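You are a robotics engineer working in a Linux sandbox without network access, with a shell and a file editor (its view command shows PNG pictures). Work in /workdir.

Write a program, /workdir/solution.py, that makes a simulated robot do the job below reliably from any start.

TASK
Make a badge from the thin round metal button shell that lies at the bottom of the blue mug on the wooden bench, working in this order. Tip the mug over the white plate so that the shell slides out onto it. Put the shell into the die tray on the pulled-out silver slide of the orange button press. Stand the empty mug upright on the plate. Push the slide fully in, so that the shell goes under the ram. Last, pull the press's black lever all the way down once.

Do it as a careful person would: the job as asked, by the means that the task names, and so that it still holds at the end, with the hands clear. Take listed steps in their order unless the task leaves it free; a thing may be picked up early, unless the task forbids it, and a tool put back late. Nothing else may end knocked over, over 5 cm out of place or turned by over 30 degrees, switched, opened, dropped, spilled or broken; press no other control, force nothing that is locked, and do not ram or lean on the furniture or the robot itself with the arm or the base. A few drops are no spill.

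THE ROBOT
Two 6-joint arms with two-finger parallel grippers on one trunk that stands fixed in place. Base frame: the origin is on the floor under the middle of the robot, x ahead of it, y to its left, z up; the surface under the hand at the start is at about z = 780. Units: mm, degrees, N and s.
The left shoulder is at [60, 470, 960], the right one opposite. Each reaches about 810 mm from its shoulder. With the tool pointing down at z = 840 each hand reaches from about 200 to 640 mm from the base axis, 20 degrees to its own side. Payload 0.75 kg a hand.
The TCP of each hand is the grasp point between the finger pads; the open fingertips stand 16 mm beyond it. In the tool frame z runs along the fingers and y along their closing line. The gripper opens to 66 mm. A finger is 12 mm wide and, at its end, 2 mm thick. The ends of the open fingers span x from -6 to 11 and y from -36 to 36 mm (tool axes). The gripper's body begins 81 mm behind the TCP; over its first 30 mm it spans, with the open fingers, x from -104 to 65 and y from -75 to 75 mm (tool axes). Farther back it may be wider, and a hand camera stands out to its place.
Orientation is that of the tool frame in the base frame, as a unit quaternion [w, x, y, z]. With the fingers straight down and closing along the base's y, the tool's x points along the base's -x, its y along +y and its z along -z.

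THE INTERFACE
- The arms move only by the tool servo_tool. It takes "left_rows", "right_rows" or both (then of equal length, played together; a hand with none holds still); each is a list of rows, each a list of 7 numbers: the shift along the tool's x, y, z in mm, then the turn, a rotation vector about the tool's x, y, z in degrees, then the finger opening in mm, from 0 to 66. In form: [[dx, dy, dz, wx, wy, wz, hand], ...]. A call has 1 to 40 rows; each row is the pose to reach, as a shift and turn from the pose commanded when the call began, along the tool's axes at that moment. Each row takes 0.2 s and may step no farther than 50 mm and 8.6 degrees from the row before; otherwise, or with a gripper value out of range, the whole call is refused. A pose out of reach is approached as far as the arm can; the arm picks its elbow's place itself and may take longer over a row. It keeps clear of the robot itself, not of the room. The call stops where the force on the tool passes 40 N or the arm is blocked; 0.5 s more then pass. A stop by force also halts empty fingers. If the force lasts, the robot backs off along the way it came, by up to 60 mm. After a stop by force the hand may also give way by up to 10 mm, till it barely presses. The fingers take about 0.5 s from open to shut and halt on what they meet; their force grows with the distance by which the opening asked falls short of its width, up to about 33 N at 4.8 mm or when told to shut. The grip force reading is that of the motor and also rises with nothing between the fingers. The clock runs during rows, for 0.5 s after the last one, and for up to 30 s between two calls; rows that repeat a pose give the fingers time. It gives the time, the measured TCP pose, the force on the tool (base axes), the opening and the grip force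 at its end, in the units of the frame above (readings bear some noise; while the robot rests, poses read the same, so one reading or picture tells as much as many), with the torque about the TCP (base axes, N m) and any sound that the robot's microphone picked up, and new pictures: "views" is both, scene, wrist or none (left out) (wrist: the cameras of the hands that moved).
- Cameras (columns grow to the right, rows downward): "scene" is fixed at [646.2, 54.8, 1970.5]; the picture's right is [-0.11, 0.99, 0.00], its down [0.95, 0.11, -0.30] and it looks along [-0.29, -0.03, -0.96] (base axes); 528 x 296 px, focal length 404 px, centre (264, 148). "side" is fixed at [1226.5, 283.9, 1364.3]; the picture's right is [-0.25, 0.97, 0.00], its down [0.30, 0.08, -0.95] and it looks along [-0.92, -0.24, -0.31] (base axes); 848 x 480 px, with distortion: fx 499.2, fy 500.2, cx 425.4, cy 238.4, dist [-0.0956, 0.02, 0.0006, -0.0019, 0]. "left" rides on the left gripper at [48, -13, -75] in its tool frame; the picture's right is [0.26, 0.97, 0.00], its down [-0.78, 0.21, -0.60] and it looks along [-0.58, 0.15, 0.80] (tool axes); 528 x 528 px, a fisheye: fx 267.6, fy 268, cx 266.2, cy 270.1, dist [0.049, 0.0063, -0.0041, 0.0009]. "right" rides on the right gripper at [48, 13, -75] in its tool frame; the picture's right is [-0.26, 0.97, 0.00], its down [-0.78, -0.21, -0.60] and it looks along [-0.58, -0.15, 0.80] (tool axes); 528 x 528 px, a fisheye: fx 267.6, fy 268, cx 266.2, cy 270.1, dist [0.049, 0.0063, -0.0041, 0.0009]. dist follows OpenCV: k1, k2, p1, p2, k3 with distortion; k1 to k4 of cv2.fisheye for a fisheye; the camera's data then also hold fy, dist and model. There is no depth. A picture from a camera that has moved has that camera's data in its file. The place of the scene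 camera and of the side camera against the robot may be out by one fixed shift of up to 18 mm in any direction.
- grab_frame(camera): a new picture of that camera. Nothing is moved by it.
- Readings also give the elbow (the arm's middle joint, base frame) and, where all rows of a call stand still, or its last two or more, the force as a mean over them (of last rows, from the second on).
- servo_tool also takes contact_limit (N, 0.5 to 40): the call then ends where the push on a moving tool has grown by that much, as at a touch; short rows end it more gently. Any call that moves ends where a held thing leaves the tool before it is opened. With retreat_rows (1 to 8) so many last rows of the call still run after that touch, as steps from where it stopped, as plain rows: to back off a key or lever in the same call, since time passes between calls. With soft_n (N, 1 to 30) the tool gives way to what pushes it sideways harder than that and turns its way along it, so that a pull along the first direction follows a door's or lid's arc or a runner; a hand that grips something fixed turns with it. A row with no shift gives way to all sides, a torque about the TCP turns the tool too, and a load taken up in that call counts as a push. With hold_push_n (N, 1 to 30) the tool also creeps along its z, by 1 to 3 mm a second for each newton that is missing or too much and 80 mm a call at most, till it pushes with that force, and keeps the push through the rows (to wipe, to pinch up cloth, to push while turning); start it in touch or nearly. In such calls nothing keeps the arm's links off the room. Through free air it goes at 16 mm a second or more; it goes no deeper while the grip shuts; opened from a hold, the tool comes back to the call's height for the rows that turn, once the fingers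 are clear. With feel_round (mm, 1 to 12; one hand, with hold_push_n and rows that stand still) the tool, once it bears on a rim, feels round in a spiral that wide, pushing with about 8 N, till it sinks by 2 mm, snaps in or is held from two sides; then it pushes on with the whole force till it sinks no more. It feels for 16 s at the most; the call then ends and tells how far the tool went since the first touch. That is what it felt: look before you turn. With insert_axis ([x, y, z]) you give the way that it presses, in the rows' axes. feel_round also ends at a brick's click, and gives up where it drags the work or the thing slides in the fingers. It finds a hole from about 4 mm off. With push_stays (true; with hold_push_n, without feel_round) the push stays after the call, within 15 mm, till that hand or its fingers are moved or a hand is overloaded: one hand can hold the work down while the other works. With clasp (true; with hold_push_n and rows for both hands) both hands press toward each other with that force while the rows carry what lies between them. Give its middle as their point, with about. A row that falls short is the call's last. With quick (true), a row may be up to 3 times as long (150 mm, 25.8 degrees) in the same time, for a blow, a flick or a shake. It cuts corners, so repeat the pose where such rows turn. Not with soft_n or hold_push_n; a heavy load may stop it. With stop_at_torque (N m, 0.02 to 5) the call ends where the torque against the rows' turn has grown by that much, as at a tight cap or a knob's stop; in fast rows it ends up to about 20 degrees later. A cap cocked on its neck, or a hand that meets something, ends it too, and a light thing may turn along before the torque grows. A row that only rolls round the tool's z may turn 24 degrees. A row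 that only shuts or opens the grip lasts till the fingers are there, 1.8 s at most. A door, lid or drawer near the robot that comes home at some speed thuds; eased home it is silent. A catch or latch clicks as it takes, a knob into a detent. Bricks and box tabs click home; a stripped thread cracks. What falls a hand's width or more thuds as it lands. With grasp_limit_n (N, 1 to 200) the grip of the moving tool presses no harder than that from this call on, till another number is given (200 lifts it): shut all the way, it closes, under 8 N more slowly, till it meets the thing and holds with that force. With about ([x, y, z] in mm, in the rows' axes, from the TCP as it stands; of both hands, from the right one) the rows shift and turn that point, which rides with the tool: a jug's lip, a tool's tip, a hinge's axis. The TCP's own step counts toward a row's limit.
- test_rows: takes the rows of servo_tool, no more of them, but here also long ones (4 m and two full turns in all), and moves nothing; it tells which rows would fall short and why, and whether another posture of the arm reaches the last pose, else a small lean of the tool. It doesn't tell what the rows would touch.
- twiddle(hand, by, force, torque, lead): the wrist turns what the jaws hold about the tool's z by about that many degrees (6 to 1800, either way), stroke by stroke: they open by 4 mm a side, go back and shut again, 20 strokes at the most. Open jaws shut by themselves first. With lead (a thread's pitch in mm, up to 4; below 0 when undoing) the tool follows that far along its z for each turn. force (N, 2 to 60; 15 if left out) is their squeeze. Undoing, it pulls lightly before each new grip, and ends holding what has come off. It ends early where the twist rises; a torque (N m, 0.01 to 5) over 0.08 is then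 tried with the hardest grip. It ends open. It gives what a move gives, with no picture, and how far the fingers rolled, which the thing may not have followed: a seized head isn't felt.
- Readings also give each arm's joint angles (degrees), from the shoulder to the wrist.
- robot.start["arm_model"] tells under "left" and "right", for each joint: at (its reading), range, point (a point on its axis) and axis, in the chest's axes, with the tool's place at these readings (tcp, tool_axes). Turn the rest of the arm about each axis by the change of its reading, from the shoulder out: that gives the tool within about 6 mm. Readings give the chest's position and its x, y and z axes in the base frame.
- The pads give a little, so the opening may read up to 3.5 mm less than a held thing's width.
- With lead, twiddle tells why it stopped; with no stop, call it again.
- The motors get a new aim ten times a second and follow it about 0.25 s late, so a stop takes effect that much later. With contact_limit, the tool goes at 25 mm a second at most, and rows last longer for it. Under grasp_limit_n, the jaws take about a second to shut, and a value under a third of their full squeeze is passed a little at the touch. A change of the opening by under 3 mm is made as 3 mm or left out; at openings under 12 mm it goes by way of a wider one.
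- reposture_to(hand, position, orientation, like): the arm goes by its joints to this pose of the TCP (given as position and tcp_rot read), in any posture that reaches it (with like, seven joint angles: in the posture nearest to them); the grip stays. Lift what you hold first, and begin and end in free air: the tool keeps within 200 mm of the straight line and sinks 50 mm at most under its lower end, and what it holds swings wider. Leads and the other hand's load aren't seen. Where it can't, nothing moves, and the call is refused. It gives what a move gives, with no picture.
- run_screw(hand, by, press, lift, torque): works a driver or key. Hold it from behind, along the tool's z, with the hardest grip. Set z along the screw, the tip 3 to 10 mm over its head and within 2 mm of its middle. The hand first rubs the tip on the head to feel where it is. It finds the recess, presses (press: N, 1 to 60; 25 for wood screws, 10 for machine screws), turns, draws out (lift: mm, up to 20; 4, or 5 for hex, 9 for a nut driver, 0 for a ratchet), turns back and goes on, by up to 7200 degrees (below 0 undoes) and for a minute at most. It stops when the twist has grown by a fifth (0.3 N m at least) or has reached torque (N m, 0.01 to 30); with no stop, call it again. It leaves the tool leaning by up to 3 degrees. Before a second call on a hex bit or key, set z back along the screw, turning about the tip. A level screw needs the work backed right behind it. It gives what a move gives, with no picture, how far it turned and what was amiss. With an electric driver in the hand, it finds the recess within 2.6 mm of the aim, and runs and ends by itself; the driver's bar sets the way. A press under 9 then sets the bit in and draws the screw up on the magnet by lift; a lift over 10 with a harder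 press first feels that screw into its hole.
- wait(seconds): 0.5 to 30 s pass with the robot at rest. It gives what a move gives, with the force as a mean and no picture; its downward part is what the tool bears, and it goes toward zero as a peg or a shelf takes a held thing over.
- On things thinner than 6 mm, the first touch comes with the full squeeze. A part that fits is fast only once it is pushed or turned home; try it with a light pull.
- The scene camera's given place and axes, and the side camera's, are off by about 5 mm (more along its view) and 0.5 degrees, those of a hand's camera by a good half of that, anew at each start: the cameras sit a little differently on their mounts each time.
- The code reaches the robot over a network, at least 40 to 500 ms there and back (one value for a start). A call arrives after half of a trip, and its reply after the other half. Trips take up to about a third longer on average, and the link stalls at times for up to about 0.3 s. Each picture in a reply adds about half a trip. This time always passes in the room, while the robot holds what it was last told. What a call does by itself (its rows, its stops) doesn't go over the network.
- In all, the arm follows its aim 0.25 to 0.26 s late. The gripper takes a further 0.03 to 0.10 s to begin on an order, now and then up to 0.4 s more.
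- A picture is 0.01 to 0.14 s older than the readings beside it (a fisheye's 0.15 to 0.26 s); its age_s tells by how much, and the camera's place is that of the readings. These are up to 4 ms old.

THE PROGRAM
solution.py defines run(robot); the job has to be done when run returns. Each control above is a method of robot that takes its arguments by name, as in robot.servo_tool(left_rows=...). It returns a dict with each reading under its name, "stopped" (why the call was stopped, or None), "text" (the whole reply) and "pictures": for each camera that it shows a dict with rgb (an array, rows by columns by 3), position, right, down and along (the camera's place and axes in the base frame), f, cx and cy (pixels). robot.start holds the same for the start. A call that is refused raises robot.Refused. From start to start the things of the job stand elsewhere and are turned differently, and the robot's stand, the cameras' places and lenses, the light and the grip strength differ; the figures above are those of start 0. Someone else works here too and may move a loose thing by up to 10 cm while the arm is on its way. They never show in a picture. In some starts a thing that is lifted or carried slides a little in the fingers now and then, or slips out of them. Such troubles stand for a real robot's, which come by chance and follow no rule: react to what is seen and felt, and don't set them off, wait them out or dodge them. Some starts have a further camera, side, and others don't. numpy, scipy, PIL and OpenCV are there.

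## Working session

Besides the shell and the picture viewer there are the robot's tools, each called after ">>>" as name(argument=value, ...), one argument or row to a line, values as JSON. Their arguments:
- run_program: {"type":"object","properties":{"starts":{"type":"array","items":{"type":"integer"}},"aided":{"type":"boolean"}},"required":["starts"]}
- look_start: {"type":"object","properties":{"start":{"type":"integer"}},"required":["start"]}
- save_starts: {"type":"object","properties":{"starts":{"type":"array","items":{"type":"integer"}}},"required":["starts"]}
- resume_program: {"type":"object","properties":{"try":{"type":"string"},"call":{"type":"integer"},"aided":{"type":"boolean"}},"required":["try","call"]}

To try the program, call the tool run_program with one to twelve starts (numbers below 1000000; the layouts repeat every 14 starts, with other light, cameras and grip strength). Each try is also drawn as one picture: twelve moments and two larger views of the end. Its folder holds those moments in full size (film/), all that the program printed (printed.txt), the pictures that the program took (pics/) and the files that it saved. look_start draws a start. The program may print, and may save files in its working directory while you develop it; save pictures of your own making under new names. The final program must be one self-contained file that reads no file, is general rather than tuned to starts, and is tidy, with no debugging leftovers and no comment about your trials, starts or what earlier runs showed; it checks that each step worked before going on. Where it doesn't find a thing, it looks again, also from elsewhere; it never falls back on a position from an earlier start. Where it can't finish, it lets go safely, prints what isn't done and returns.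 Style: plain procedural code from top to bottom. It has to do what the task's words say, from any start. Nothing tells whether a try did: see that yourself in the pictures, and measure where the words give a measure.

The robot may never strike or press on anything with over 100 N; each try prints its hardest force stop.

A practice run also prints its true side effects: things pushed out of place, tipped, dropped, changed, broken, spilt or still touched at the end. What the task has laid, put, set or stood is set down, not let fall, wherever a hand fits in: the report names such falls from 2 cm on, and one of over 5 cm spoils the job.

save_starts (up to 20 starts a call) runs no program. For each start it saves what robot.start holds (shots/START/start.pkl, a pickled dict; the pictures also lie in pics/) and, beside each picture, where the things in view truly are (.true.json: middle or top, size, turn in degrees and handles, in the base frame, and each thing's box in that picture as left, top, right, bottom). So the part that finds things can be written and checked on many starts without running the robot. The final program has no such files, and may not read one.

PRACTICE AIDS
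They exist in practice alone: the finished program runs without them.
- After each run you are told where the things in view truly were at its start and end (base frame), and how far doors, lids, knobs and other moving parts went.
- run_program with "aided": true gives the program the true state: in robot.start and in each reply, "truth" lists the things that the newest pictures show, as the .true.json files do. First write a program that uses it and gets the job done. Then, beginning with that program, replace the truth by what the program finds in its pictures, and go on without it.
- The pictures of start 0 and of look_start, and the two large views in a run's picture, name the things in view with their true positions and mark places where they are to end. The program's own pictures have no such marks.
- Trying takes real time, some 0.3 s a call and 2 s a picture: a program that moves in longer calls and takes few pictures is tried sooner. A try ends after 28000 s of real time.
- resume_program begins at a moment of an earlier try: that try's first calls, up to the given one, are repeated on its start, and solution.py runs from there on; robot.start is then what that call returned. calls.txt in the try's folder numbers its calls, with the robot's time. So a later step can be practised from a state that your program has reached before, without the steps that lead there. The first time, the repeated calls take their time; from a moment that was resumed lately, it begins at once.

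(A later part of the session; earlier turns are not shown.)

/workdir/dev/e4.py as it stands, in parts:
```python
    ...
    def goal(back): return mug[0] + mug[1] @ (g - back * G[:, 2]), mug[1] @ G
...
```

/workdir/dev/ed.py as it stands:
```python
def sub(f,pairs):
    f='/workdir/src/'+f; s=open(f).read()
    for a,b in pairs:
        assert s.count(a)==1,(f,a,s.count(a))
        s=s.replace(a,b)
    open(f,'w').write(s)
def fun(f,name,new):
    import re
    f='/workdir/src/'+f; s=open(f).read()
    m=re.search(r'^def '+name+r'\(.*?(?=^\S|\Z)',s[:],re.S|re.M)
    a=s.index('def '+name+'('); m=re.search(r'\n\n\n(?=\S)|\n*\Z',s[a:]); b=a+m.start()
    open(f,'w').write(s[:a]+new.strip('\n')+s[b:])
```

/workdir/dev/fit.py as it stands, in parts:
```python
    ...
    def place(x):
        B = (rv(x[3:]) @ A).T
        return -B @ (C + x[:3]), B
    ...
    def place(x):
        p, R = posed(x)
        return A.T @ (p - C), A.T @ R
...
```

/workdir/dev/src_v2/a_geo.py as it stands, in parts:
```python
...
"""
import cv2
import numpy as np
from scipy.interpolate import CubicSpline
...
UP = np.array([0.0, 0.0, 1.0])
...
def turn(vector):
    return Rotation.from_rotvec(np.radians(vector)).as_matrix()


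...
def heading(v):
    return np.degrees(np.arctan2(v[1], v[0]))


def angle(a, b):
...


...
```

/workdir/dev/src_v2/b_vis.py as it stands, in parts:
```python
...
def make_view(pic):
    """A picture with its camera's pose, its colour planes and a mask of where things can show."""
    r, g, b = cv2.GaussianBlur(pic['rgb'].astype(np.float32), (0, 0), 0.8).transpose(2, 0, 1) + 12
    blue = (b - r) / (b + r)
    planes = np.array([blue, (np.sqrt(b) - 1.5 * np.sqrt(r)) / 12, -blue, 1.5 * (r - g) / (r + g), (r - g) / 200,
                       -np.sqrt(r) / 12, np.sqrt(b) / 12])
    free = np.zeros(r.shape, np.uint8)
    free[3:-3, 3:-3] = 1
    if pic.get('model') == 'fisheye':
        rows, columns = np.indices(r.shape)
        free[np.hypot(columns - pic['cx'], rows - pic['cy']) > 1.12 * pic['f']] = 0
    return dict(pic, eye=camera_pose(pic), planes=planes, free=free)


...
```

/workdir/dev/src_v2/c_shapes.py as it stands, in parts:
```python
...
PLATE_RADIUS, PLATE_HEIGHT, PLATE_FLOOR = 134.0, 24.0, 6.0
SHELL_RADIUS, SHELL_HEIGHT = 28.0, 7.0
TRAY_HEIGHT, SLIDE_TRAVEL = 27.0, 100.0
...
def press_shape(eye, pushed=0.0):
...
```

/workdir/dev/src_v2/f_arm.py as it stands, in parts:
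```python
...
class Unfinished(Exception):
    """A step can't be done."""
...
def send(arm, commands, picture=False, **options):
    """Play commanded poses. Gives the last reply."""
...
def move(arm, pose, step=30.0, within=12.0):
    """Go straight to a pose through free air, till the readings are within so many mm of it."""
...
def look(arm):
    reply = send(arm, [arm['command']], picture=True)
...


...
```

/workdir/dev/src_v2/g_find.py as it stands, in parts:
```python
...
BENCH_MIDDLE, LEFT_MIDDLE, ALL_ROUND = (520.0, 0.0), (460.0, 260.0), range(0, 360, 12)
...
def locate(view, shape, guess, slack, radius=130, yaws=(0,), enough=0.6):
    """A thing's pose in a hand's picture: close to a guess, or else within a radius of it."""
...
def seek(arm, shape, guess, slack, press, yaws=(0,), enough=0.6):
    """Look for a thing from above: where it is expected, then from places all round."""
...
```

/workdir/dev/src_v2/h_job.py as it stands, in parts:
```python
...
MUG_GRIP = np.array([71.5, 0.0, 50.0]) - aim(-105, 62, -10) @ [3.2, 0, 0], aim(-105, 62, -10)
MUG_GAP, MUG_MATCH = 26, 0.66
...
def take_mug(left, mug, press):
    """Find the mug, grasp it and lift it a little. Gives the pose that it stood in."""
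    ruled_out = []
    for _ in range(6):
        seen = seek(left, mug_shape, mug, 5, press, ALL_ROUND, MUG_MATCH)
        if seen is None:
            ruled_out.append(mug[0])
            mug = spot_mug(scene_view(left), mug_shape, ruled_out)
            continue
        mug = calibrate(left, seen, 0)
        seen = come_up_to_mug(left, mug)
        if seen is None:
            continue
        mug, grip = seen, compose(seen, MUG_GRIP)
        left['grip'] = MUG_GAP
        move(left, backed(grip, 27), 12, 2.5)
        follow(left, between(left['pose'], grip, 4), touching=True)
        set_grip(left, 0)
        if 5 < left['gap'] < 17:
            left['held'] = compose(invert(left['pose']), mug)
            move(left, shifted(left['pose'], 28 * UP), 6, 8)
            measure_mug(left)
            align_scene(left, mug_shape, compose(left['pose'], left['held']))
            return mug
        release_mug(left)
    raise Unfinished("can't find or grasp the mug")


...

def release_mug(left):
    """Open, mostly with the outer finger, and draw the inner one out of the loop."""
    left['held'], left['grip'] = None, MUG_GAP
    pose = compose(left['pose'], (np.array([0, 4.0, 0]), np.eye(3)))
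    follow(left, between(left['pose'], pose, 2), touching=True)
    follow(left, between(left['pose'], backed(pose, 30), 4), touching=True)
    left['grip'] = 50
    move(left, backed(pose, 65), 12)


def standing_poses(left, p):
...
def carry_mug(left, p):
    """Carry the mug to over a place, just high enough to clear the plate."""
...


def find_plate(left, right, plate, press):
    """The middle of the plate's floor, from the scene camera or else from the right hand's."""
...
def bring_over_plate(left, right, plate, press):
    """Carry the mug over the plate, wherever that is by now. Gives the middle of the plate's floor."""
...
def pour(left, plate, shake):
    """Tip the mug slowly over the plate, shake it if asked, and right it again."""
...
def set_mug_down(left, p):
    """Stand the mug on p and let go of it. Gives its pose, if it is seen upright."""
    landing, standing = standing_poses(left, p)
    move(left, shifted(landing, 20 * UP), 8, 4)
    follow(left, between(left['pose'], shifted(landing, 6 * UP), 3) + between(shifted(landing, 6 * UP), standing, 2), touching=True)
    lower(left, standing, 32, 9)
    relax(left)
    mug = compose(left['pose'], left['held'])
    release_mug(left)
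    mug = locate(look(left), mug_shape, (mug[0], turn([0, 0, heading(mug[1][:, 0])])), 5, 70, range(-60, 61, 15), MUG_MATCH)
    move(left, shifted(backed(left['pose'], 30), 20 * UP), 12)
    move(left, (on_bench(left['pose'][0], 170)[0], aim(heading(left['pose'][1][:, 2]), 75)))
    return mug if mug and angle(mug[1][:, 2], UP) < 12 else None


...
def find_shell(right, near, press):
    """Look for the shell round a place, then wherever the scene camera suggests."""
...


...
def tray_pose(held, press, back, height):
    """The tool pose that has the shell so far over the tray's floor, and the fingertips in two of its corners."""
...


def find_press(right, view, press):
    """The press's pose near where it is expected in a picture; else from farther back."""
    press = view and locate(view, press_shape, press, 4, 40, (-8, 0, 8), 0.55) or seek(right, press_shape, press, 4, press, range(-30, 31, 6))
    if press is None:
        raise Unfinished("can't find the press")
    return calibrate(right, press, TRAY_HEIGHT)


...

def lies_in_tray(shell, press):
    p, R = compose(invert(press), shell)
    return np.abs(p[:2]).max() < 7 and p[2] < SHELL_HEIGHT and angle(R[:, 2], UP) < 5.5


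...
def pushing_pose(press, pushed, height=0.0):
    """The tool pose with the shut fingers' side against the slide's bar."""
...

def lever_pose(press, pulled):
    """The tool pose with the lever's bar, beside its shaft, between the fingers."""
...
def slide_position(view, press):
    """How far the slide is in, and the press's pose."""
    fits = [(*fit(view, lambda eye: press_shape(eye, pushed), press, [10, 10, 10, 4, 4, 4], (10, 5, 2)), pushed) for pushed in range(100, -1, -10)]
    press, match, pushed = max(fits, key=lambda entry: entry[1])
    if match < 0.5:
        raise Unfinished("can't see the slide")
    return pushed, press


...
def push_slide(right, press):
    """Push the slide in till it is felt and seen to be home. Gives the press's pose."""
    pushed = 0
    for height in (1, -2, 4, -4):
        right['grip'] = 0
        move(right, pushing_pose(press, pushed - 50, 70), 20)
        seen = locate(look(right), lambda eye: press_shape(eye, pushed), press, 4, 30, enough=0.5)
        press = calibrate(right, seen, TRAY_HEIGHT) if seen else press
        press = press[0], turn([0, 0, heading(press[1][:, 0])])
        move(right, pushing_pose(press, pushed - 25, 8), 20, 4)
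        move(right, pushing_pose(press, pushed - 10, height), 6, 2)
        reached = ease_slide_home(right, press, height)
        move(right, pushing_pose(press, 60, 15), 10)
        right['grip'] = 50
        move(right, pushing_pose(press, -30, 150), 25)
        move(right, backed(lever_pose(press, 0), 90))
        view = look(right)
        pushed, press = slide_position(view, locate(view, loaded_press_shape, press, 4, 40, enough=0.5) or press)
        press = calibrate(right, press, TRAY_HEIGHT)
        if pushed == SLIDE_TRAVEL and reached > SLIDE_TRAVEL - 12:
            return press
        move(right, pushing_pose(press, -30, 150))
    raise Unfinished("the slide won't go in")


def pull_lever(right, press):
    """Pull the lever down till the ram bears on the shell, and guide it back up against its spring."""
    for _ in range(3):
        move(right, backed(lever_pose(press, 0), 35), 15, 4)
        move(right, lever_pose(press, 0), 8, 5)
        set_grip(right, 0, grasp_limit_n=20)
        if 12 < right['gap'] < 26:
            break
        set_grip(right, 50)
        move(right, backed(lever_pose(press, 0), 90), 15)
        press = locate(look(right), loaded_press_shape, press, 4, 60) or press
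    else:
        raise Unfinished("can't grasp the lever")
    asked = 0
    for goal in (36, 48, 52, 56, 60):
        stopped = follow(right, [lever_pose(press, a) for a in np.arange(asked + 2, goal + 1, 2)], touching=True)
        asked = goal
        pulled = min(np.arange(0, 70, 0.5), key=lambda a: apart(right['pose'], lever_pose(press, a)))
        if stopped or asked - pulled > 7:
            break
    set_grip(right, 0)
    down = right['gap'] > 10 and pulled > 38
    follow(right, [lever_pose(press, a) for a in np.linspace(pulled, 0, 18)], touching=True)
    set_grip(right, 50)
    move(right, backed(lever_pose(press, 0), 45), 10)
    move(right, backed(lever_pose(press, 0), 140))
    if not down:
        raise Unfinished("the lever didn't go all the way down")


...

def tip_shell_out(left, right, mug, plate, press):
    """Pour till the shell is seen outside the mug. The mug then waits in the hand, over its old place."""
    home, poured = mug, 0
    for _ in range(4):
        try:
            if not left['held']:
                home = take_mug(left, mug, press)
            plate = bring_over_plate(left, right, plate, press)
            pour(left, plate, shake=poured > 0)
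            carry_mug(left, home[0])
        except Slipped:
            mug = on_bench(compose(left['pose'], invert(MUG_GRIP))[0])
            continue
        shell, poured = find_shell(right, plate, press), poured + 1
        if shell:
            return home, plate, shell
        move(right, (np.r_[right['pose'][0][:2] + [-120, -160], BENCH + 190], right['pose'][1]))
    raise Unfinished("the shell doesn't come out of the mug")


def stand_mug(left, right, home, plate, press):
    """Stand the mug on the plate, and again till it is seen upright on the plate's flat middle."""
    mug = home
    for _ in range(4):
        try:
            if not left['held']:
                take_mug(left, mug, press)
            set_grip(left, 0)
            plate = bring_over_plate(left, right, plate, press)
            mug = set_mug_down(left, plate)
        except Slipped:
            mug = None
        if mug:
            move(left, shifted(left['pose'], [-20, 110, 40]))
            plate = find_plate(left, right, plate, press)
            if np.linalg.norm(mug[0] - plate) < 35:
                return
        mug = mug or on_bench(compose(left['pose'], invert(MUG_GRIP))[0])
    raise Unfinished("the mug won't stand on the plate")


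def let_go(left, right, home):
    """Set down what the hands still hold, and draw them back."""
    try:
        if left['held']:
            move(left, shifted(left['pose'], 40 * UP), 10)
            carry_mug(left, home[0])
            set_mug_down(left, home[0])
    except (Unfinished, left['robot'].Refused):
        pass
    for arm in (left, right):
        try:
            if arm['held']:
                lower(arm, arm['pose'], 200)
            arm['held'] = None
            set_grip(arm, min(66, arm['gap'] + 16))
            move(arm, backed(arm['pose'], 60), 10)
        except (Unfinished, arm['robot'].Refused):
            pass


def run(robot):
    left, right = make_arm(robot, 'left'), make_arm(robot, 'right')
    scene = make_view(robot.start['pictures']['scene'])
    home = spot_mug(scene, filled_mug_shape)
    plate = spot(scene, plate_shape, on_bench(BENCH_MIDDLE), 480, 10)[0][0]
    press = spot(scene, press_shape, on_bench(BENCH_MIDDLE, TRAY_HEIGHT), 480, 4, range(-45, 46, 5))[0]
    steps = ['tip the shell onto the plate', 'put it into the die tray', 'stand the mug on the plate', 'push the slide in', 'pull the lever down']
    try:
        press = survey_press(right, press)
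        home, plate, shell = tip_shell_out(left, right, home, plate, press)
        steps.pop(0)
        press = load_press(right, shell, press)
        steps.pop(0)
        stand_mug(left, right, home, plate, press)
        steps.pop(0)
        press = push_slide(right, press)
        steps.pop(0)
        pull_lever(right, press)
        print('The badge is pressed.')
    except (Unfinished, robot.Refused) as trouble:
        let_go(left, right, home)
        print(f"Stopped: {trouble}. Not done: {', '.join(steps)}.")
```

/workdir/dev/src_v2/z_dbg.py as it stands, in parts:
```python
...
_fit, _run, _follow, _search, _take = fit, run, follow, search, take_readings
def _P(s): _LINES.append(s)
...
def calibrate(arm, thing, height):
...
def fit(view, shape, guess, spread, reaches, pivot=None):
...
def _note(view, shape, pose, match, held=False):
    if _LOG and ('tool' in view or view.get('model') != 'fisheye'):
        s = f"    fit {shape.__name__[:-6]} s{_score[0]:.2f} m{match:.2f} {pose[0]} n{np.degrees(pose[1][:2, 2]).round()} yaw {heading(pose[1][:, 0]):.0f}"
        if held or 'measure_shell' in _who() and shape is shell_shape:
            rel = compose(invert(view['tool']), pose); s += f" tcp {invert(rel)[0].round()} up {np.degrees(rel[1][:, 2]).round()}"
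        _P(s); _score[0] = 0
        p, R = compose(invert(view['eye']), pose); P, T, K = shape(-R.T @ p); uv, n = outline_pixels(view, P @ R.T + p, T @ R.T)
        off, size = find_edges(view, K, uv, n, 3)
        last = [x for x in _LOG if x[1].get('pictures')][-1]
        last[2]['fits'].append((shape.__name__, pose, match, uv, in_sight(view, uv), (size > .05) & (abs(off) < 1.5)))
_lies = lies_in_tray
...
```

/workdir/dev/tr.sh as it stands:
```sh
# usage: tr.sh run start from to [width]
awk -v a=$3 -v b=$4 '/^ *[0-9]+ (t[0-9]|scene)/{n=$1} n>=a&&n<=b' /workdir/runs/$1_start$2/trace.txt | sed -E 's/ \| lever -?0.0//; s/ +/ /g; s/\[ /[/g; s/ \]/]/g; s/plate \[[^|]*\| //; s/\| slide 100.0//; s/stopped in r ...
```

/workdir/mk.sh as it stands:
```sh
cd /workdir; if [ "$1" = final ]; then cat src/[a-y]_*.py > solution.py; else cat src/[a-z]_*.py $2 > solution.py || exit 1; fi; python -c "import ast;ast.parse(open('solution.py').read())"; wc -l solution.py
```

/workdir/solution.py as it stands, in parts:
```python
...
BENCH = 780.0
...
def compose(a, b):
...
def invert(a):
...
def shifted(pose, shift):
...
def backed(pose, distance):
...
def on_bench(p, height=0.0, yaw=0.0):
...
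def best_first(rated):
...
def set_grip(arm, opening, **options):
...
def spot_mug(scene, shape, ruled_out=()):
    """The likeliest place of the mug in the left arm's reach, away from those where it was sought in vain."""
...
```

```bash
cd /workdir && sh dev/tr.sh 018 40001 0 200 130
```

```text
 fit filled_mug s0.73 m0.69 [527.6 252.4 780.] n[-0. 0.] yaw 93
 fit plate s1.00 m0.98 [476.5 23.2 780.8] n[0. 0.] yaw 0
 fit press s0.65 m0.70 [605.1 -228.9 807.2] n[-0. -0.] yaw 1
 1 t8 r travel/move [466 -290 970] err [-1.4 0.1 0.2] 0d g66.1 F[-13 -6 -2] q[24 6 102 0 52 0] 
 2 t9 r seek/look [467 -289 970] g66.1 F[-12 -6 -2] q[24 6 102 0 52 0] 
 fit press s0.45 m0.79 [603.3 -251.3 808.7] n[-1. 0.] yaw -2
 CAL [601.5 -252. 807.] n[-0. -0.] yaw -2 d[-0.1 0.2 -0.2 0.3 0.5 0.1]
 3 scene survey_press/align_scene
 fit press s0.65 m0.71 [605.1 -228.9 807.2] n[-0. -0.] yaw 1
 4 t12 r survey_press/move [561 -291 890] err [1.3 -0.6 -1.7] 0d g66.1 F[-15 -4 3] q[13 23 99 36 30 -57] 
 5 t13 r survey_press/look [561 -291 890] g66.1 F[-14 -3 2] q[13 23 99 36 30 -57] 
 fit press s0.52 m0.82 [601.5 -251.6 807.1] n[-0. -0.] yaw -2
 CAL [601.5 -251.7 807.] n[-0. -0.] yaw -2 d[-0.1 0.2 -0.2 0.3 0.5 0.]
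 6 t16 l travel/move [446 290 970] err [0.3 -0.5 -0.5] 0d g66.1 F[-13 7 -2] q[25 3 106 0 51 0] 
 7 t17 l seek/look [446 290 970] g66.1 F[-12 7 -3] q[25 3 106 0 51 0] 
 fit mug s0.93 m0.79 [522.3 234. 778.7] n[-1. -1.] yaw 92
 CAL [521.8 232.6 779.8] n[-0. 0.] yaw 93 d[-0.3 -0. -0.1 0.9 0.2 0.3]
 8 t20 l come_up_to_mug/travel [468 315 969] g66.1 F[4 -2 8] q[28 4 143 21 -48 -11] 
 9 t22 l come_up_to_mug/move [430 327 875] err [-2.8 4.1 -4.3] 1d g50.0 F[4 -1 5] q[29 10 147 24 -40 0] 
 10 t23 l come_up_to_mug/move [431 323 878] err [-1.4 0.5 -1.1] 1d g50.0 F[-2 2 -9] q[29 9 147 24 -40 -1] 
 11 t24 l come_up_to_mug/look [431 322 878] g50.0 F[-1 3 -8] q[29 10 147 24 -40 -1] 
 fit mug s0.97 m0.95 [521.5 220.8 780.5] n[2. 2.] yaw 90
 CAL [523.1 229.5 780.] n[1. 0.] yaw 91 d[-0.6 -0.2 0.4 1.6 -0.8 -1.9]
 12 t26 l come_up_to_mug/move [472 314 859] err [-1.5 0. -2.3] 0d g50.0 F[-12 4 5] q[24 17 139 14 -37 4] 
 13 t26 l come_up_to_mug/look [472 314 859] g50.0 F[-12 3 4] q[24 17 139 14 -37 4] 
 fit mug s0.98 m0.98 [522.4 230. 780.1] n[0. -1.] yaw 90
 CAL [522.6 229.9 780.1] n[0. -0.] yaw 90 d[-0.6 -0.2 0.4 1.7 -0.7 -1.8]
 14 t28 l take_mug/move [502 308 846] err [0. 0.6 -0.1] 0d g25.9 F[-12 3 6] q[23 23 132 12 -36 4] 
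 15 t30 l tip_shell_out/take_mug [524 300 832] err [-0.2 -0.7 -1.8] 0d g25.9 F[-12 4 8] q[23 28 127 11 -36 4] 
 16 t32 l take_mug/set_grip [525 300 832] g10.1 F[-10 4 5] q[23 28 127 11 -36 4] 
 17 t33 l take_mug/move [523 300 851] err [-1.5 0.1 -9.2] 1d g9.1 F[12 -5 -17] q[23 24 127 13 -32 2] 
 18 t34 l take_mug/move [524 300 859] err [-0.7 -0.5 -1.] 0d g9.1 F[13 -5 -12] q[23 22 127 13 -31 2] 
 19 t35 l measure_mug/look [524 300 859] g9.1 F[12 -4 -13] q[23 22 127 13 -31 2] 
 fit mug s0.00 m0.76 [511.7 232.7 806.6] n[2. -2.] yaw 85 tcp [69. -4. 51.] up [-51. -9. -25.]
 20 scene take_mug/align_scene
 fit mug s0.65 m0.65 [517.4 256.7 806.6] n[2. -2.] yaw 84
 21 scene bring_over_plate/find_plate
 fit plate s1.00 m0.98 [470.8 -0.8 780.7] n[0. 0.] yaw 0
 22 t37 l carry_mug/move [524 300 887] err [0.2 -0.1 1.9] 0d g9.1 F[-2 0 -16] q[23 18 127 15 -27 0] 
 23 t41 l carry_mug/move [492 68 878] err [0.7 2. -6.3] 1d g9.1 F[-11 13 3] q[51 33 102 58 -28 -33] 
 24 t42 l carry_mug/move [490 66 878] err [-1.4 0.2 -6.6] 1d g9.1 F[12 -14 -12] q[51 33 102 58 -28 -31] 
 25 t42 l measure_mug/look [489 66 878] g9.1 F[12 -13 -12] q[51 33 102 57 -28 -31] 
 fit mug s0.00 m0.78 [466.7 1.7 827.6] n[1. -1.] yaw 72 tcp [69. -1. 50.] up [-51. -10. -24.]
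 26 scene bring_over_plate/find_plate
 fit plate s0.95 m0.90 [471. -1.1 780.6] n[0. 0.] yaw 0
 27 t46 l pour/move [523 44 896] err [0.5 0.7 0.] 0d g9.1 F[-15 10 2] q[40 38 99 -16 -33 22] 
 28 t50 l tip_shell_out/pour [545 17 952] err [0.5 -0.3 -1.8] 1d g8.8 F[4 -3 3] q[41 36 89 -23 -21 -54] 
 29 t51 l pour/move [544 18 952] err [-0.6 0.4 -1.9] 0d g8.8 F[17 -13 -11] q[41 35 89 -22 -21 -55] 
 30 t52 l measure_mug/look [544 18 952] g8.8 F[16 -12 -11] q[41 35 89 -22 -21 -56] 
 fit mug s0.00 m0.75 [570. 49. 878.9] n[-51. -25.] yaw -34 tcp [68. 2. 49.] up [-54. -10. -17.]
 31 t55 l tip_shell_out/pour [517 -9 938] err [0.1 -0.8 1.2] 0d g8.8 F[4 -3 4] q[45 37 90 -8 -23 -88] 
 32 t56 l pour/move [516 -9 936] err [-0.8 -0.5 -0.2] 1d g8.8 F[3 -4 4] q[45 37 90 -9 -23 -87] 
 33 t58 l tip_shell_out/pour [486 -29 923] err [0.5 1.7 1.7] 1d g8.8 F[3 -3 2] q[50 38 92 2 -25 -116] 
 34 t59 l pour/move [485 -30 917] err [0. 1. -3.9] 0d g8.8 F[-11 14 3] q[50 38 92 2 -26 -117] 
 35 t62 l tip_shell_out/pour [448 -49 905] err [0.1 -0.3 0.8] 0d g8.8 F[4 -3 3] q[55 39 94 13 -29 -150] 
 36 t63 l pour/move [448 -49 904] err [-0.2 -0.1 -0.1] 0d g8.8 F[0 -3 2] q[55 39 94 13 -29 -150] 
 37 t64 l measure_mug/look [448 -49 904] g8.8 F[0 -3 3] q[55 39 94 13 -29 -149] 
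 fit mug s0.00 m0.75 [520.9 -7.2 906.6] n[-37. 2.] yaw -134 tcp [69. -0. 49.] up [-54. -10. -14.]
 38 t66 l pour/move [444 -43 953] err [1.1 0.7 0.9] 0d g8.8 F[10 -15 -12] q[55 32 95 15 -25 -151] 
 39 t71 l tip_shell_out/pour [520 45 892] err [-0.3 -1.1 2.3] 1d g8.8 F[4 -2 1] q[40 38 100 -16 -34 21] 
 40 t72 l measure_mug/look [520 45 892] g8.8 F[4 -2 2] q[40 38 100 -16 -34 21] 
 fit mug s0.00 m0.74 [477.2 -8.7 841.3] n[-5. 4.] yaw 50 tcp [69. -3. 50.] up [-53. -11. -20.]
 41 t76 l carry_mug/move [524 299 887] err [0.9 -0.9 5.5] 1d g8.4 F[11 -8 -14] q[30 20 126 42 -37 -13] 
 42 t77 r seek/move [549 -305 940] err [0.7 -1.6 0.5] 0d g66.1 F[5 2 -6] q[12 16 99 30 36 -51] 
 43 t80 r travel/move [410 -69 966] err [-1.7 -0.1 -4.5] 1d g66.1 F[-13 -16 -5] q[49 23 78 0 59 0] 
 44 t80 r seek/look [410 -69 966] g66.1 F[-13 -16 -5] q[49 23 78 0 59 0] 
 fit shell s0.13 m1.00 [434.9 8.5 783.3] n[1. 2.] yaw -0
 45 t83 r take_shell/move [435 3 847] err [2. -3.7 -0.2] 1d g66.1 F[-12 -16 3] q[52 38 80 -1 29 1] 
 46 t84 r take_shell/look [435 4 847] g66.1 F[-9 -14 4] q[52 38 80 -2 29 1] 
 fit shell s1.00 m0.99 [432.9 5.9 787.9] n[1. 1.] yaw -2
 47 t85 r take_shell/move [433 2 820] err [2.2 -0.5 2.2] 1d g66.1 F[3 4 5] q[52 40 84 1 22 -1] 
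 48 t86 r take_shell/move [431 2 818] err [0.6 -0.6 -0.1] 0d g66.1 F[4 4 6] q[52 40 84 2 21 -2] 
 49 t87 r take_shell/look [431 2 817] g66.1 F[3 5 5] q[52 40 84 2 21 -2] 
 fit shell s1.00 m1.00 [433.5 5. 788.] n[1. 1.] yaw -5
 50 t88 r take_shell/move [431 1 811] err [0.5 -0.4 -1.1] 0d g66.1 F[3 4 6] q[52 41 84 2 20 -2] 
 51 t90 r take_shell/lower [432 2 804] err [1. 0.9 6.1] 1d g65.8 F[-1 -3 12] q[52 42 85 2 19 -2] 
 52 t92 r take_shell/set_grip [429 4 804] g54.2 F[-4 -2 9] q[52 42 85 2 19 -1] 
 53 t94 r take_shell/move [429 2 840] err [-0.4 -1.9 -9.3] 1d g54.2 F[-2 -3 -10] q[52 38 84 1 24 -1] 
 54 scene load_press
 fit press s0.66 m0.71 [601.3 -252.1 807.2] n[-0. -0.] yaw 1
 55 t98 r lay_shell/move [579 -273 885] err [-0.7 1.2 1.3] 0d g54.2 F[-18 -3 1] q[14 28 93 36 32 -57] 
 56 t99 r measure_shell/look [579 -273 886] g54.2 F[-17 -3 1] q[14 28 93 36 32 -57] 
 fit shell s0.93 m0.86 [582.4 -270.6 870.3] n[-0. -1.] yaw -13
 fit press s0.71 m0.91 [600.7 -251.5 807.6] n[-0. 0.] yaw -2
 CAL [601. -251.5 807.4] n[-0. 0.] yaw -2 d[-0.2 0.2 -0.3 0.4 0.5 -0.]
 57 t102 r lay_shell/move [598 -252 850] err [-0.2 1.8 -0.4] 0d g54.2 F[-13 -5 4] q[17 35 88 33 28 -51] 
 58 t103 r measure_shell/look [598 -252 850] g54.2 F[-15 -5 3] q[17 35 88 33 28 -51] 
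 fit shell s0.86 m0.66 [600.4 -250.3 834.7] n[0. -1.] yaw -8
 fit press s0.56 m0.69 [600.3 -250.9 807.1] n[-0. -0.] yaw -2
 CAL [600.2 -250.9 807.1] n[-0. -0.] yaw -2 d[-0.2 0.3 -0.3 0.5 0.7 -0.3]
 59 t106 r lay_shell/move [600 -253 842] err [1.8 -0.6 1.6] 0d g54.2 F[5 2 7] q[17 36 88 35 27 -54] 
 60 t106 r lay_shell/move [597 -251 840] err [-0.7 1.1 -0.8] 1d g54.2 F[6 1 4] q[17 36 88 36 27 -54] 
 61 t108 r lay_shell/move [599 -254 846] err [1.2 -2. 5.7] 1d g54.2 F[-1 0 -8] q[17 35 88 35 27 -55] 
 62 t109 r lay_shell/move [597 -254 841] err [-0.5 -1.5 0.] 0d g54.2 F[5 1 6] q[17 35 89 35 27 -54] 
 63 t111 r lay_shell/lower [598 -252 826] err [0.5 -0.2 4.2] 1d g54.2 F[-5 -3 10] q[17 37 89 38 25 -57] 
 64 t112 r lay_shell/lower [600 -251 826] err [2.3 1.1 8.] 1d g54.2 F[0 -3 11] q[17 37 89 40 25 -58] 
 65 t114 r lay_shell/set_grip [601 -252 826] g60.5 F[-2 -1 1] q[17 37 89 40 25 -58] 
 66 t116 r lay_shell/move [600 -249 849] err [-0.2 2.1 -2.2] 0d g63.3 F[-2 -1 -9] q[17 35 88 35 27 -53] 
 67 t118 r lay_shell/move [555 -291 890] err [1.2 2.4 5.1] 1d g66.1 F[17 5 -6] q[13 22 101 39 29 -60] 
 68 t118 r load_press/look [555 -291 890] g66.1 F[17 4 -6] q[13 22 101 38 29 -60] 
 fit press s0.44 m0.78 [602.8 -252. 806.9] n[-0. 0.] yaw -2
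 CAL [602.4 -251.8 806.9] n[-0. 0.] yaw -2 d[-0.2 0.2 -0.3 0.4 0.7 -0.3]
 fit shell_face s1.00 m1.00 [603.9 -249.7 810.4] n[0. -1.] yaw -5
 INTRAY [1.5 2.2 3.5] tilt 0.8
 69 t120 l stand_mug/set_grip [523 301 892] g8.4 F[2 -1 -7] q[30 19 127 43 -37 -14] 
 70 scene bring_over_plate/find_plate
 fit plate s1.00 m0.97 [471.2 -0.8 780.8] n[0. 0.] yaw 0
 71 t124 l carry_mug/move [498 67 887] err [1.3 2.5 0.4] 1d g8.4 F[-11 14 1] q[50 33 101 59 -28 -31] 
 72 t125 l measure_mug/look [498 66 888] g8.4 F[-9 12 1] q[50 33 101 59 -28 -31] 
 fit mug s0.00 m0.79 [467.8 3.5 839.4] n[7. -2.] yaw 70 tcp [69. -1. 50.] up [-53. -10. -18.]
 73 scene bring_over_plate/find_plate
 fit plate s0.98 m0.94 [471.3 -1.2 780.7] n[0. 0.] yaw 0
 74 t127 l set_mug_down/move [497 64 858] err [0.3 -0.2 -0.9] 0d g8.4 F[-8 12 3] q[53 38 98 65 -34 -33] 
 75 t130 l stand_mug/set_mug_down [489 64 838] err [0.7 -1.2 2.4] 1d g8.4 F[5 -5 3] q[53 40 99 61 -36 -27] 
 76 t132 l set_mug_down/lower [489 64 837] err [0.7 -1.3 5.2] 1d g8.4 F[2 -3 5] q[53 40 100 60 -37 -25] 
 77 t133 l set_mug_down/lower [491 62 837] err [1.9 -3.3 9.1] 2d g8.4 F[-8 14 9] q[54 41 99 61 -37 -26] 
 78 t134 l set_mug_down/relax [491 62 837] g8.4 F[-1 0 -1] q[54 41 99 60 -37 -25] 
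 79 t135 l set_mug_down/release_mug [490 65 835] err [-1.4 -0.7 -0.6] 0d g26.6 F[9 -14 -8] q[53 41 100 59 -37 -24] 
 80 t138 l set_mug_down/release_mug [465 77 845] err [-0.9 2. -2.8] 1d g26.6 F[11 -11 -9] q[55 36 106 60 -39 -22] 
 81 t139 l release_mug/move [435 86 861] err [-0.9 1.2 -2.1] 1d g50.4 F[8 -13 -10] q[58 31 112 63 -41 -22] 
 82 t140 l set_mug_down/look [434 86 861] g50.4 F[8 -13 -10] q[58 31 112 62 -42 -23] 
 fit mug s0.87 m0.95 [474.6 -7.1 784.9] n[-0. 0.] yaw 73
 83 t142 l set_mug_down/move [408 96 895] err [-0.2 1. 1.5] 0d g50.4 F[9 -12 -9] q[61 23 118 68 -42 -27] 
 84 t144 l set_mug_down/move [408 94 951] err [-0.1 -1.5 1.5] 0d g50.4 F[8 -13 -7] q[62 19 119 63 -49 -38] 
 85 t145 l stand_mug/move [387 203 995] err [-0.7 -0.8 3.3] 0d g50.4 F[6 -13 -5] q[55 -3 140 55 -44 -36] 
 86 scene stand_mug/find_plate
 fit plate s1.00 m0.99 [471.2 -0.9 780.8] n[0. 0.] yaw 0
 87 t148 r push_slide/move [470 -243 887] err [-0.2 1.2 0.5] 0d g0.0 F[14 10 -3] q[37 16 109 -33 35 -28] 
 88 t149 r push_slide/look [470 -243 887] g0.0 F[13 10 -4] q[37 16 109 -33 35 -28] 
 fit <l s0.40 m0.63 [601.6 -251.6 806.5] n[-1. -0.] yaw -1
 CAL [601.6 -251.5 806.6] n[-1. -0.] yaw -1 d[-0.2 0.2 -0.3 0.4 0.7 -0.3]
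 89 t152 r push_slide/move [495 -246 825] err [-0.2 -0.2 -0.3] 1d g0.0 F[-13 -7 5] q[34 26 107 -40 28 -22] 
 90 t153 r push_slide/move [510 -246 818] err [0.1 -0. -0.1] 0d g0.0 F[-14 -8 5] q[33 29 104 -38 27 -25] 
 91 t157 r push_slide/ease_slide_home [600 -250 816] err [-1.6 -2. -2.] 1d g0.0 F[-19 -8 3] q[27 41 81 -25 35 -44] 
 92 t161 r push_slide/ease_slide_home [618 -252 815] err [-2. -3.3 -3.2] 1d g0.0 F[-22 -10 3] q[26 44 76 -22 37 -47] 
 93 t163 r push_slide/ease_slide_home [624 -251 815] err [1.3 -2. -3.] 1d g0.0 F[-7 -4 4] q[26 44 74 -23 36 -47] ['heard: thud']
 94 t165 r push_slide/ease_slide_home [624 -251 817] err [-2.1 -2.2 -1.5] 1d g0.0 F[-21 -10 0] q[26 44 74 -23 37 -47] 
 95 t167 r push_slide/ease_slide_home [625 -251 816] err [-4.2 -2.2 -1.8] 1d g0.0 F[-35 -14 8] q[26 45 73 -22 38 -48] 
 96 t168 r push_slide/ease_slide_home [624 -251 816] err [-7.6 -2. -1.9] 1d g0.0 F[10 6 4] q[26 45 73 -22 38 -48] STOP5 passed its
 97 t170 r push_slide/move [581 -246 836] err [1.1 1.3 4.3] 1d g0.0 F[19 10 -5] q[28 35 87 -27 32 -41] 
 98 t172 r push_slide/move [490 -246 969] err [0.2 -0.1 2.3] 1d g50.4 F[15 10 -1] q[34 11 98 -23 47 -42] 
 99 t174 r push_slide/move [570 -274 1146] err [-3. -2.8 -2.3] 0d g50.4 F[-10 -6 -7] q[30 6 85 -42 42 -38] 
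100 t175 r push_slide/look [570 -275 1147] g50.4 F[-10 -4 -6] q[31 6 85 -43 42 -38] 
 fit loaded_press s0.84 m0.90 [600.6 -243.9 808.5] n[-1. -1.] yaw -1
 fit <l s0.00 m0.90 [600.6 -243.9 808.5] n[-1. -1.] yaw -1
 fit <l s0.00 m0.73 [610.2 -243.7 807.] n[-3. -1.] yaw -1
 fit <l s0.00 m0.61 [600.4 -244.1 808.6] n[-1. -1.] yaw -1
 fit <l s0.00 m0.59 [601.9 -244.2 808.3] n[-1. -1.] yaw -1
 fit <l s0.00 m0.52 [600.7 -244.1 808.6] n[-1. -1.] yaw -1
 fit <l s0.00 m0.46 [600.6 -244.3 808.6] n[-1. -1.] yaw -1
 fit <l s0.00 m0.43 [600.7 -244.3 808.5] n[-1. -1.] yaw -1
 fit <l s0.00 m0.48 [601.8 -243.9 808.4] n[-1. -1.] yaw -1
 fit <l s0.00 m0.43 [600.7 -243.8 808.5] n[-1. -1.] yaw -1
 fit <l s0.00 m0.50 [599.5 -244.1 808.7] n[-1. -1.] yaw -1
 fit <l s0.00 m0.48 [601.5 -243.8 808.2] n[-1. -1.] yaw -1
 CAL [599.4 -250.2 807.9] n[-1. -0.] yaw -1 d[-0.1 0.2 -0.4 0.4 1. -1.3]
101 t178 r pull_lever/move [613 -273 1129] err [-1.3 -0.8 6.5] 0d g50.4 F[-17 -8 -7] q[28 13 79 -43 38 -39] 
102 t179 r pull_lever/move [614 -272 1121] err [-0.1 -0.2 -1.4] 0d g50.4 F[4 3 8] q[28 14 80 -43 37 -38] 
103 t180 r pull_lever/move [645 -272 1102] err [0.4 0.6 -3.7] 1d g50.4 F[-19 -9 -6] q[26 20 74 -41 36 -40] 
104 t183 r pull_lever/set_grip [646 -271 1103] g18.5 F[0 0 4] q[26 20 74 -42 36 -40] 
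105 t187 r pull_lever [588 -272 1017] err [3.9 -0.2 11.5] 2d g18.9 F[4 0 9] q[30 14 101 -79 27 2] 
106 t189 r pull_lever [582 -272 978] err [3.1 -0.6 12.4] 2d g18.5 F[-7 -2 10] q[30 17 105 -92 26 17] 
107 t190 r pull_lever [583 -272 977] err [3.3 -0.8 24.6] 3d g18.5 F[-10 -5 17] q[30 17 106 -96 27 22] 
108 t191 r pull_lever/set_grip [583 -272 977] g18.5 F[-11 -5 18] q[30 17 106 -97 28 22] 
109 t196 r pull_lever [643 -271 1098] err [-1.5 1. -7.3] 1d g18.5 F[-18 -10 -4] q[26 20 75 -42 36 -40] 
110 t197 r pull_lever/set_grip [644 -272 1101] g50.4 F[-10 -6 -5] q[26 20 75 -43 36 -39] 
111 t199 r pull_lever/move [605 -273 1131] err [-0.1 -0.8 3.6] 0d g50.4 F[19 9 4] q[28 12 80 -43 38 -38] 
112 t200 r pull_lever/move [520 -272 1175] err [-2.1 -0.9 1.6] 1d g50.4 F[16 9 6] q[35 -2 91 -46 46 -35] 
```

```bash
cd /workdir && python - <<'E'
exec(open('dev/ed.py').read())
sub('b_vis.py',[("(r - g) / 200","(r - 0.6 * g) / 150")])
fun('h_job.py','find_press','''
def find_press(right, view, press, pushed=0):
    """The press's pose near where it is expected in a picture; else from above and from places all round."""
    shape = partial(press_shape, pushed=pushed)
    seen = view and locate(view, shape, press, 4, 40, (-8, 0, 8), 0.55) or seek(right, shape, press, 4, press, range(-30, 31, 6))
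    if seen is None:
        raise Unfinished("can't find the press")
    return calibrate(right, seen, TRAY_HEIGHT)
''')
sub('a_geo.py',[('"""\nimport cv2','"""\nfrom functools import partial\n\nimport cv2')])
sub('h_job.py',[
("    return np.abs(p[:2]).max() < 7 and p[2] < SHELL_HEIGHT and angle(R[:, 2], UP) < 5.5",
 "    return -7 < p[0] < 25 and abs(p[1]) < 7 and p[2] < SHELL_HEIGHT and angle(R[:, 2], UP) < 5.5"),
("def lies_in_tray(shell, press):\n", 'def lies_in_tray(shell, press):\n    """Whether the shell lies flat on the tray\'s floor; the slide may have run in a little."""\n'),
("""        seen = locate(look(right), lambda eye: press_shape(eye, pushed), press, 4, 30, enough=0.5)
        press = calibrate(right, seen, TRAY_HEIGHT) if seen else press
        press = press[0], turn([0, 0, heading(press[1][:, 0])])
""","""        press = find_press(right, look(right), press, pushed)
        press = press[0], turn([0, 0, heading(press[1][:, 0])])
        right['grip'] = 0
        move(right, pushing_pose(press, pushed - 40, 45), 20)
"""),
("fit(view, lambda eye: press_shape(eye, pushed), press,","fit(view, partial(press_shape, pushed=pushed), press,"),
])
sub('z_dbg.py',[("s = f\"    fit {shape.__name__[:-6]}","name = getattr(shape, 'func', shape).__name__\n        s = f\"    fit {name[:-6]}"),("append((shape.__name__, pose","append((name, pose")])
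E
grep -n "loaded_press_shape" src/*
```

```text
src/c_shapes.py:75:def loaded_press_shape(eye):
src/h_job.py:359:        pushed, press = slide_position(view, locate(view, loaded_press_shape, press, 4, 40, enough=0.5) or press)
src/h_job.py:377:        press = locate(look(right), loaded_press_shape, press, 4, 60) or press
```

```bash
cd /workdir && python - <<'E'
exec(open('dev/ed.py').read())
sub('c_shapes.py',[("""

def loaded_press_shape(eye):
    return press_shape(eye, SLIDE_TRAVEL)
""","")])
fun('h_job.py','slide_position','''
def check_slide(right, press):
    """See how far the slide is in: from before the lever, else from lower down. Gives that and the press's pose."""
    for pose in (backed(lever_pose(press, 0), 90), pushing_pose(press, -30, 150)):
        move(right, pose)
        view = look(right)
        guess = locate(view, partial(press_shape, pushed=SLIDE_TRAVEL), press, 4) or press
        (pushed, seen), match = best_first(((pushed, seen), match) for pushed in range(100, -1, -10) for seen, match in
                                           [fit(view, partial(press_shape, pushed=pushed), guess, [10, 10, 10, 4, 4, 4], (10, 5, 2))])[0]
        if match > 0.5:
            return pushed, calibrate(right, seen, TRAY_HEIGHT)
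    raise Unfinished("can't see the slide")
''')
fun('h_job.py','check_slide','''
def check_slide(right, press):
    """See how far the slide is in: from before the lever, else from lower down. Gives that and the press's pose."""
    for pose in (backed(lever_pose(press, 0), 90), pushing_pose(press, -30, 150)):
        move(right, pose)
        view = look(right)
        guess = locate(view, partial(press_shape, pushed=SLIDE_TRAVEL), press, 4) or press
        fits = [(*fit(view, partial(press_shape, pushed=pushed), guess, [10, 10, 10, 4, 4, 4], (10, 5, 2)), pushed) for pushed in range(100, -1, -10)]
        seen, match, pushed = best_first(fits)[0]
        if match > 0.5:
            return pushed, calibrate(right, seen, TRAY_HEIGHT)
    raise Unfinished("can't see the slide")
''')
sub('h_job.py',[
("""        move(right, backed(lever_pose(press, 0), 90))
        view = look(right)
        pushed, press = slide_position(view, locate(view, loaded_press_shape, press, 4, 40, enough=0.5) or press)
        press = calibrate(right, press, TRAY_HEIGHT)
""","""        pushed, press = check_slide(right, press)
"""),
("""        move(right, backed(lever_pose(press, 0), 35), 15, 4)
        move(right, lever_pose(press, 0), 8, 5)
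""","""        for back, step, within in ((90, 30, 12), (35, 15, 4), (0, 8, 5)):
            move(right, backed(lever_pose(press, 0), back), step, within)
"""),
("""        move(right, backed(lever_pose(press, 0), 90), 15)
        press = locate(look(right), loaded_press_shape, press, 4, 60) or press
""","""        press = check_slide(right, press)[1]
"""),
('"""Find the mug, grasp it and lift it a little. Gives the pose that it stood in."""','"""Find the mug, grasp it and lift it a little. The place that it is first taken from is its home."""'),
("""            left['held'] = compose(invert(left['pose']), mug)
""","""            left['held'] = compose(invert(left['pose']), mug)
            left.setdefault('home', mug[0])
"""),
("""left['held']))
            return mug
""","""left['held']))
            return
"""),
('''def release_mug(left):
    """Open, mostly with the outer finger, and draw the inner one out of the loop."""
''','''def release_mug(left):
    """Open, mostly with the outer finger, and draw the inner one out of the loop. Gives the pose that the mug should stand in."""
    p, R = compose(left['pose'], left['held'] or invert(MUG_GRIP))
'''),
("""    move(left, backed(pose, 65), 12)
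""","""    move(left, backed(pose, 65), 12)
    return on_bench(p, np.clip(p[2] - BENCH, 0, PLATE_FLOOR), heading(R[:, 0]))
"""),
("""    mug = compose(left['pose'], left['held'])
    release_mug(left)
    mug = locate(look(left), mug_shape, (mug[0], turn([0, 0, heading(mug[1][:, 0])])), 5, 70, range(-60, 61, 15), MUG_MATCH)
""","""    mug = release_mug(left)
    mug = locate(look(left), mug_shape, mug, 5, 70, range(-60, 61, 15), MUG_MATCH)
"""),
])
fun('h_job.py','tip_shell_out','''
def tip_shell_out(left, right, mug, plate, press):
    """Pour till the shell is seen outside the mug, which then waits in the hand over its home. Gives the plate and the shell."""
    poured = 0
    for _ in range(4):
        try:
            if not left['held']:
                take_mug(left, mug, press)
            plate = bring_over_plate(left, right, plate, press)
            pour(left, plate, shake=poured > 0)
            carry_mug(left, left['home'])
        except Slipped:
            mug = release_mug(left)
            continue
        shell, poured = find_shell(right, plate, press), poured + 1
        if shell:
            return plate, shell
        move(right, (np.r_[right['pose'][0][:2] + [-120, -160], BENCH + 190], right['pose'][1]))
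    raise Unfinished("the shell doesn't come out of the mug")
''')
fun('h_job.py','stand_mug','''
def stand_mug(left, right, plate, press):
    """Stand the mug on the plate, and again till it is seen upright on the plate's flat middle."""
    mug = None
    for _ in range(4):
        try:
            if not left['held']:
                take_mug(left, mug or on_bench(plate, PLATE_FLOOR), press)
            set_grip(left, 0)
            plate = bring_over_plate(left, right, plate, press)
            mug = set_mug_down(left, plate)
        except Slipped:
            mug = release_mug(left)
            continue
        if mug:
            move(left, shifted(left['pose'], [-20, 110, 40]))
            plate = find_plate(left, right, plate, press)
            if np.linalg.norm(mug[0] - plate) < 35:
                return
    raise Unfinished("the mug won't stand on the plate")
''')
sub('h_job.py',[
("def let_go(left, right, home):","def let_go(left, right):"),
("""            carry_mug(left, home[0])
            set_mug_down(left, home[0])
""","""            carry_mug(left, left['home'])
            set_mug_down(left, left['home'])
"""),
("    home = spot_mug(scene, filled_mug_shape)","    mug = spot_mug(scene, filled_mug_shape)"),
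("home, plate, shell = tip_shell_out(left, right, home, plate, press)","plate, shell = tip_shell_out(left, right, mug, plate, press)"),
("stand_mug(left, right, home, plate, press)\n        steps","stand_mug(left, right, plate, press)\n        steps"),
("let_go(left, right, home)\n        print","let_go(left, right)\n        print"),
])
E
sh mk.sh; python -m pyflakes solution.py 2>&1 | head; grep -n "home" src/h_job.py
```

```text
1283 solution.py
python3.13: No module named pyflakes
32:    """Find the mug, grasp it and lift it a little. The place that it is first taken from is its home."""
51:            left.setdefault('home', mug[0])
335:def ease_slide_home(right, press, height):
348:    """Push the slide in till it is felt and seen to be home. Gives the press's pose."""
359:        reached = ease_slide_home(right, press, height)
402:    """Pour till the shell is seen outside the mug, which then waits in the hand over its home. Gives the plate and the shell."""
410:            carry_mug(left, left['home'])
447:            carry_mug(left, left['home'])
448:            set_mug_down(left, left['home'])
```

```bash
cd /workdir && python - <<'E'
exec(open('dev/ed.py').read())
s=open('src/h_job.py').read().replace("left['home']","left['old_place']").replace("setdefault('home'","setdefault('old_place'")
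open('src/h_job.py','w').write(s)
sub('h_job.py',[
("Find the mug, grasp it and lift it a little. The place that it is first taken from is its home.","Find the mug, grasp it and lift it a little."),
("over its home. Gives the plate and the shell.","over its old place.\n    Gives the plate's place and the shell's pose."),
("            mug = set_mug_down(left, plate)\n","            mug = set_mug_down(left, plate) or seek(left, mug_shape, on_bench(plate, PLATE_FLOOR), 5, press, ALL_ROUND, MUG_MATCH)\n"),
("    return mug if mug and angle(mug[1][:, 2], UP) < 12 else None","    return mug"),
("Gives its pose, if it is seen upright.","Gives its pose, if it is seen."),
("            if np.linalg.norm(mug[0] - plate) < 35:","            if np.linalg.norm(mug[0] - plate) < 35 and angle(mug[1][:, 2], UP) < 12:"),
("    mug = locate(look(left), mug_shape, mug, 5, 70, range(-60, 61, 15), MUG_MATCH)\n    move(left, shifted(backed","    mug = locate(look(left), mug_shape, mug, 5, 70, range(-60, 61, 15), MUG_MATCH)\n    move(left, shifted(backed"),
])
E
cat > dev/x4.py <<'E'
import os as _os
def _once(name, before=None, after=None, nth=1):
    old, n = globals()[name], [0]
    def new(*a, **k):
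        n[0] += 1; me = n[0] == nth; a = list(a)
        if me: _P(f'  FAULT at {name}')
        if me and before: a = before(a) or a
        out = old(*a, **k)
        return after(out, a) if me and after else out
    globals()[name] = new
def _shift_arg(i, v):
    def f(a): a[i] = shifted(a[i], np.array(v, float)); return a
    return f
def _drop(arm, gap):
    held, arm['held'] = arm['held'], None
    set_grip(arm, gap); send(arm, [arm['command']] * 3); arm['held'] = held; arm['grip'] = 0
def _drop_on_way(share):
    def f(a):
        r, press = a; goal = tray_pose(r['held'], press, 25, 60); p = r['pose'][0] + share * (goal[0] - r['pose'][0])
        move(r, (p, goal[1] if share > .7 else r['pose'][1])); _drop(r, 66)
    return f
_FAULTS = dict(
    mug_moved=lambda: (_once('come_up_to_mug', _shift_arg(1, [-50, 70, 0])), _once('take_shell', _shift_arg(1, [-30, -45, 0]))),
    mug_late=lambda: (_once('come_up_to_mug', after=lambda o, a: shifted(o, np.array([-45., 50, 0]))), _once('lay_shell', _drop_on_way(0.02))),
    shell_bench=lambda: (_once('lay_shell', _drop_on_way(0.55)), _once('push_slide', _shift_arg(1, [-50, -60, 0]))),
    shell_press=lambda: (_once('lay_shell', _drop_on_way(1.0)), _once('set_mug_down', after=lambda o, a: None)),
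    mug_drop=lambda: (_once('bring_over_plate', lambda a: _drop(a[0], 40)), _once('lay_shell', _shift_arg(1, [-60, 50, 0]))),
    no_pour=lambda: (globals().update(pour=(lambda old: lambda l, p, shake: old(l, p, shake) if shake else None)(pour)), _once('pull_lever', _shift_arg(1, [-45, -20, 0]))),
    plate_moved=lambda: (_once('find_plate', after=lambda o, a: o + [-50, 60, 0]), _once('set_mug_down', lambda a: [a[0], a[1] + [-20, 45, 0]])),
    regrasp=lambda: (_once('lies_in_tray', after=lambda o, a: False), _once('ease_slide_home', lambda a: [a[0], shifted(a[1], np.array([0, 0, 25.])), a[2]])),
)
def _resume(robot):
    names = _WHICH
    for i in range(100):
        try: _os.mkdir(f'/workdir/dev/claims/{i}'); break
        except FileExistsError: pass
    name = names[i % len(names)]
    print('fault', name); _P('FAULT ' + name); _FAULTS[name]()
    _run(robot)
_WHICH = list(_FAULTS)
E
rm -rf dev/claims; mkdir dev/claims; chmod 777 dev/claims; sh mk.sh x dev/x4.py
```

```text
1324 solution.py
```

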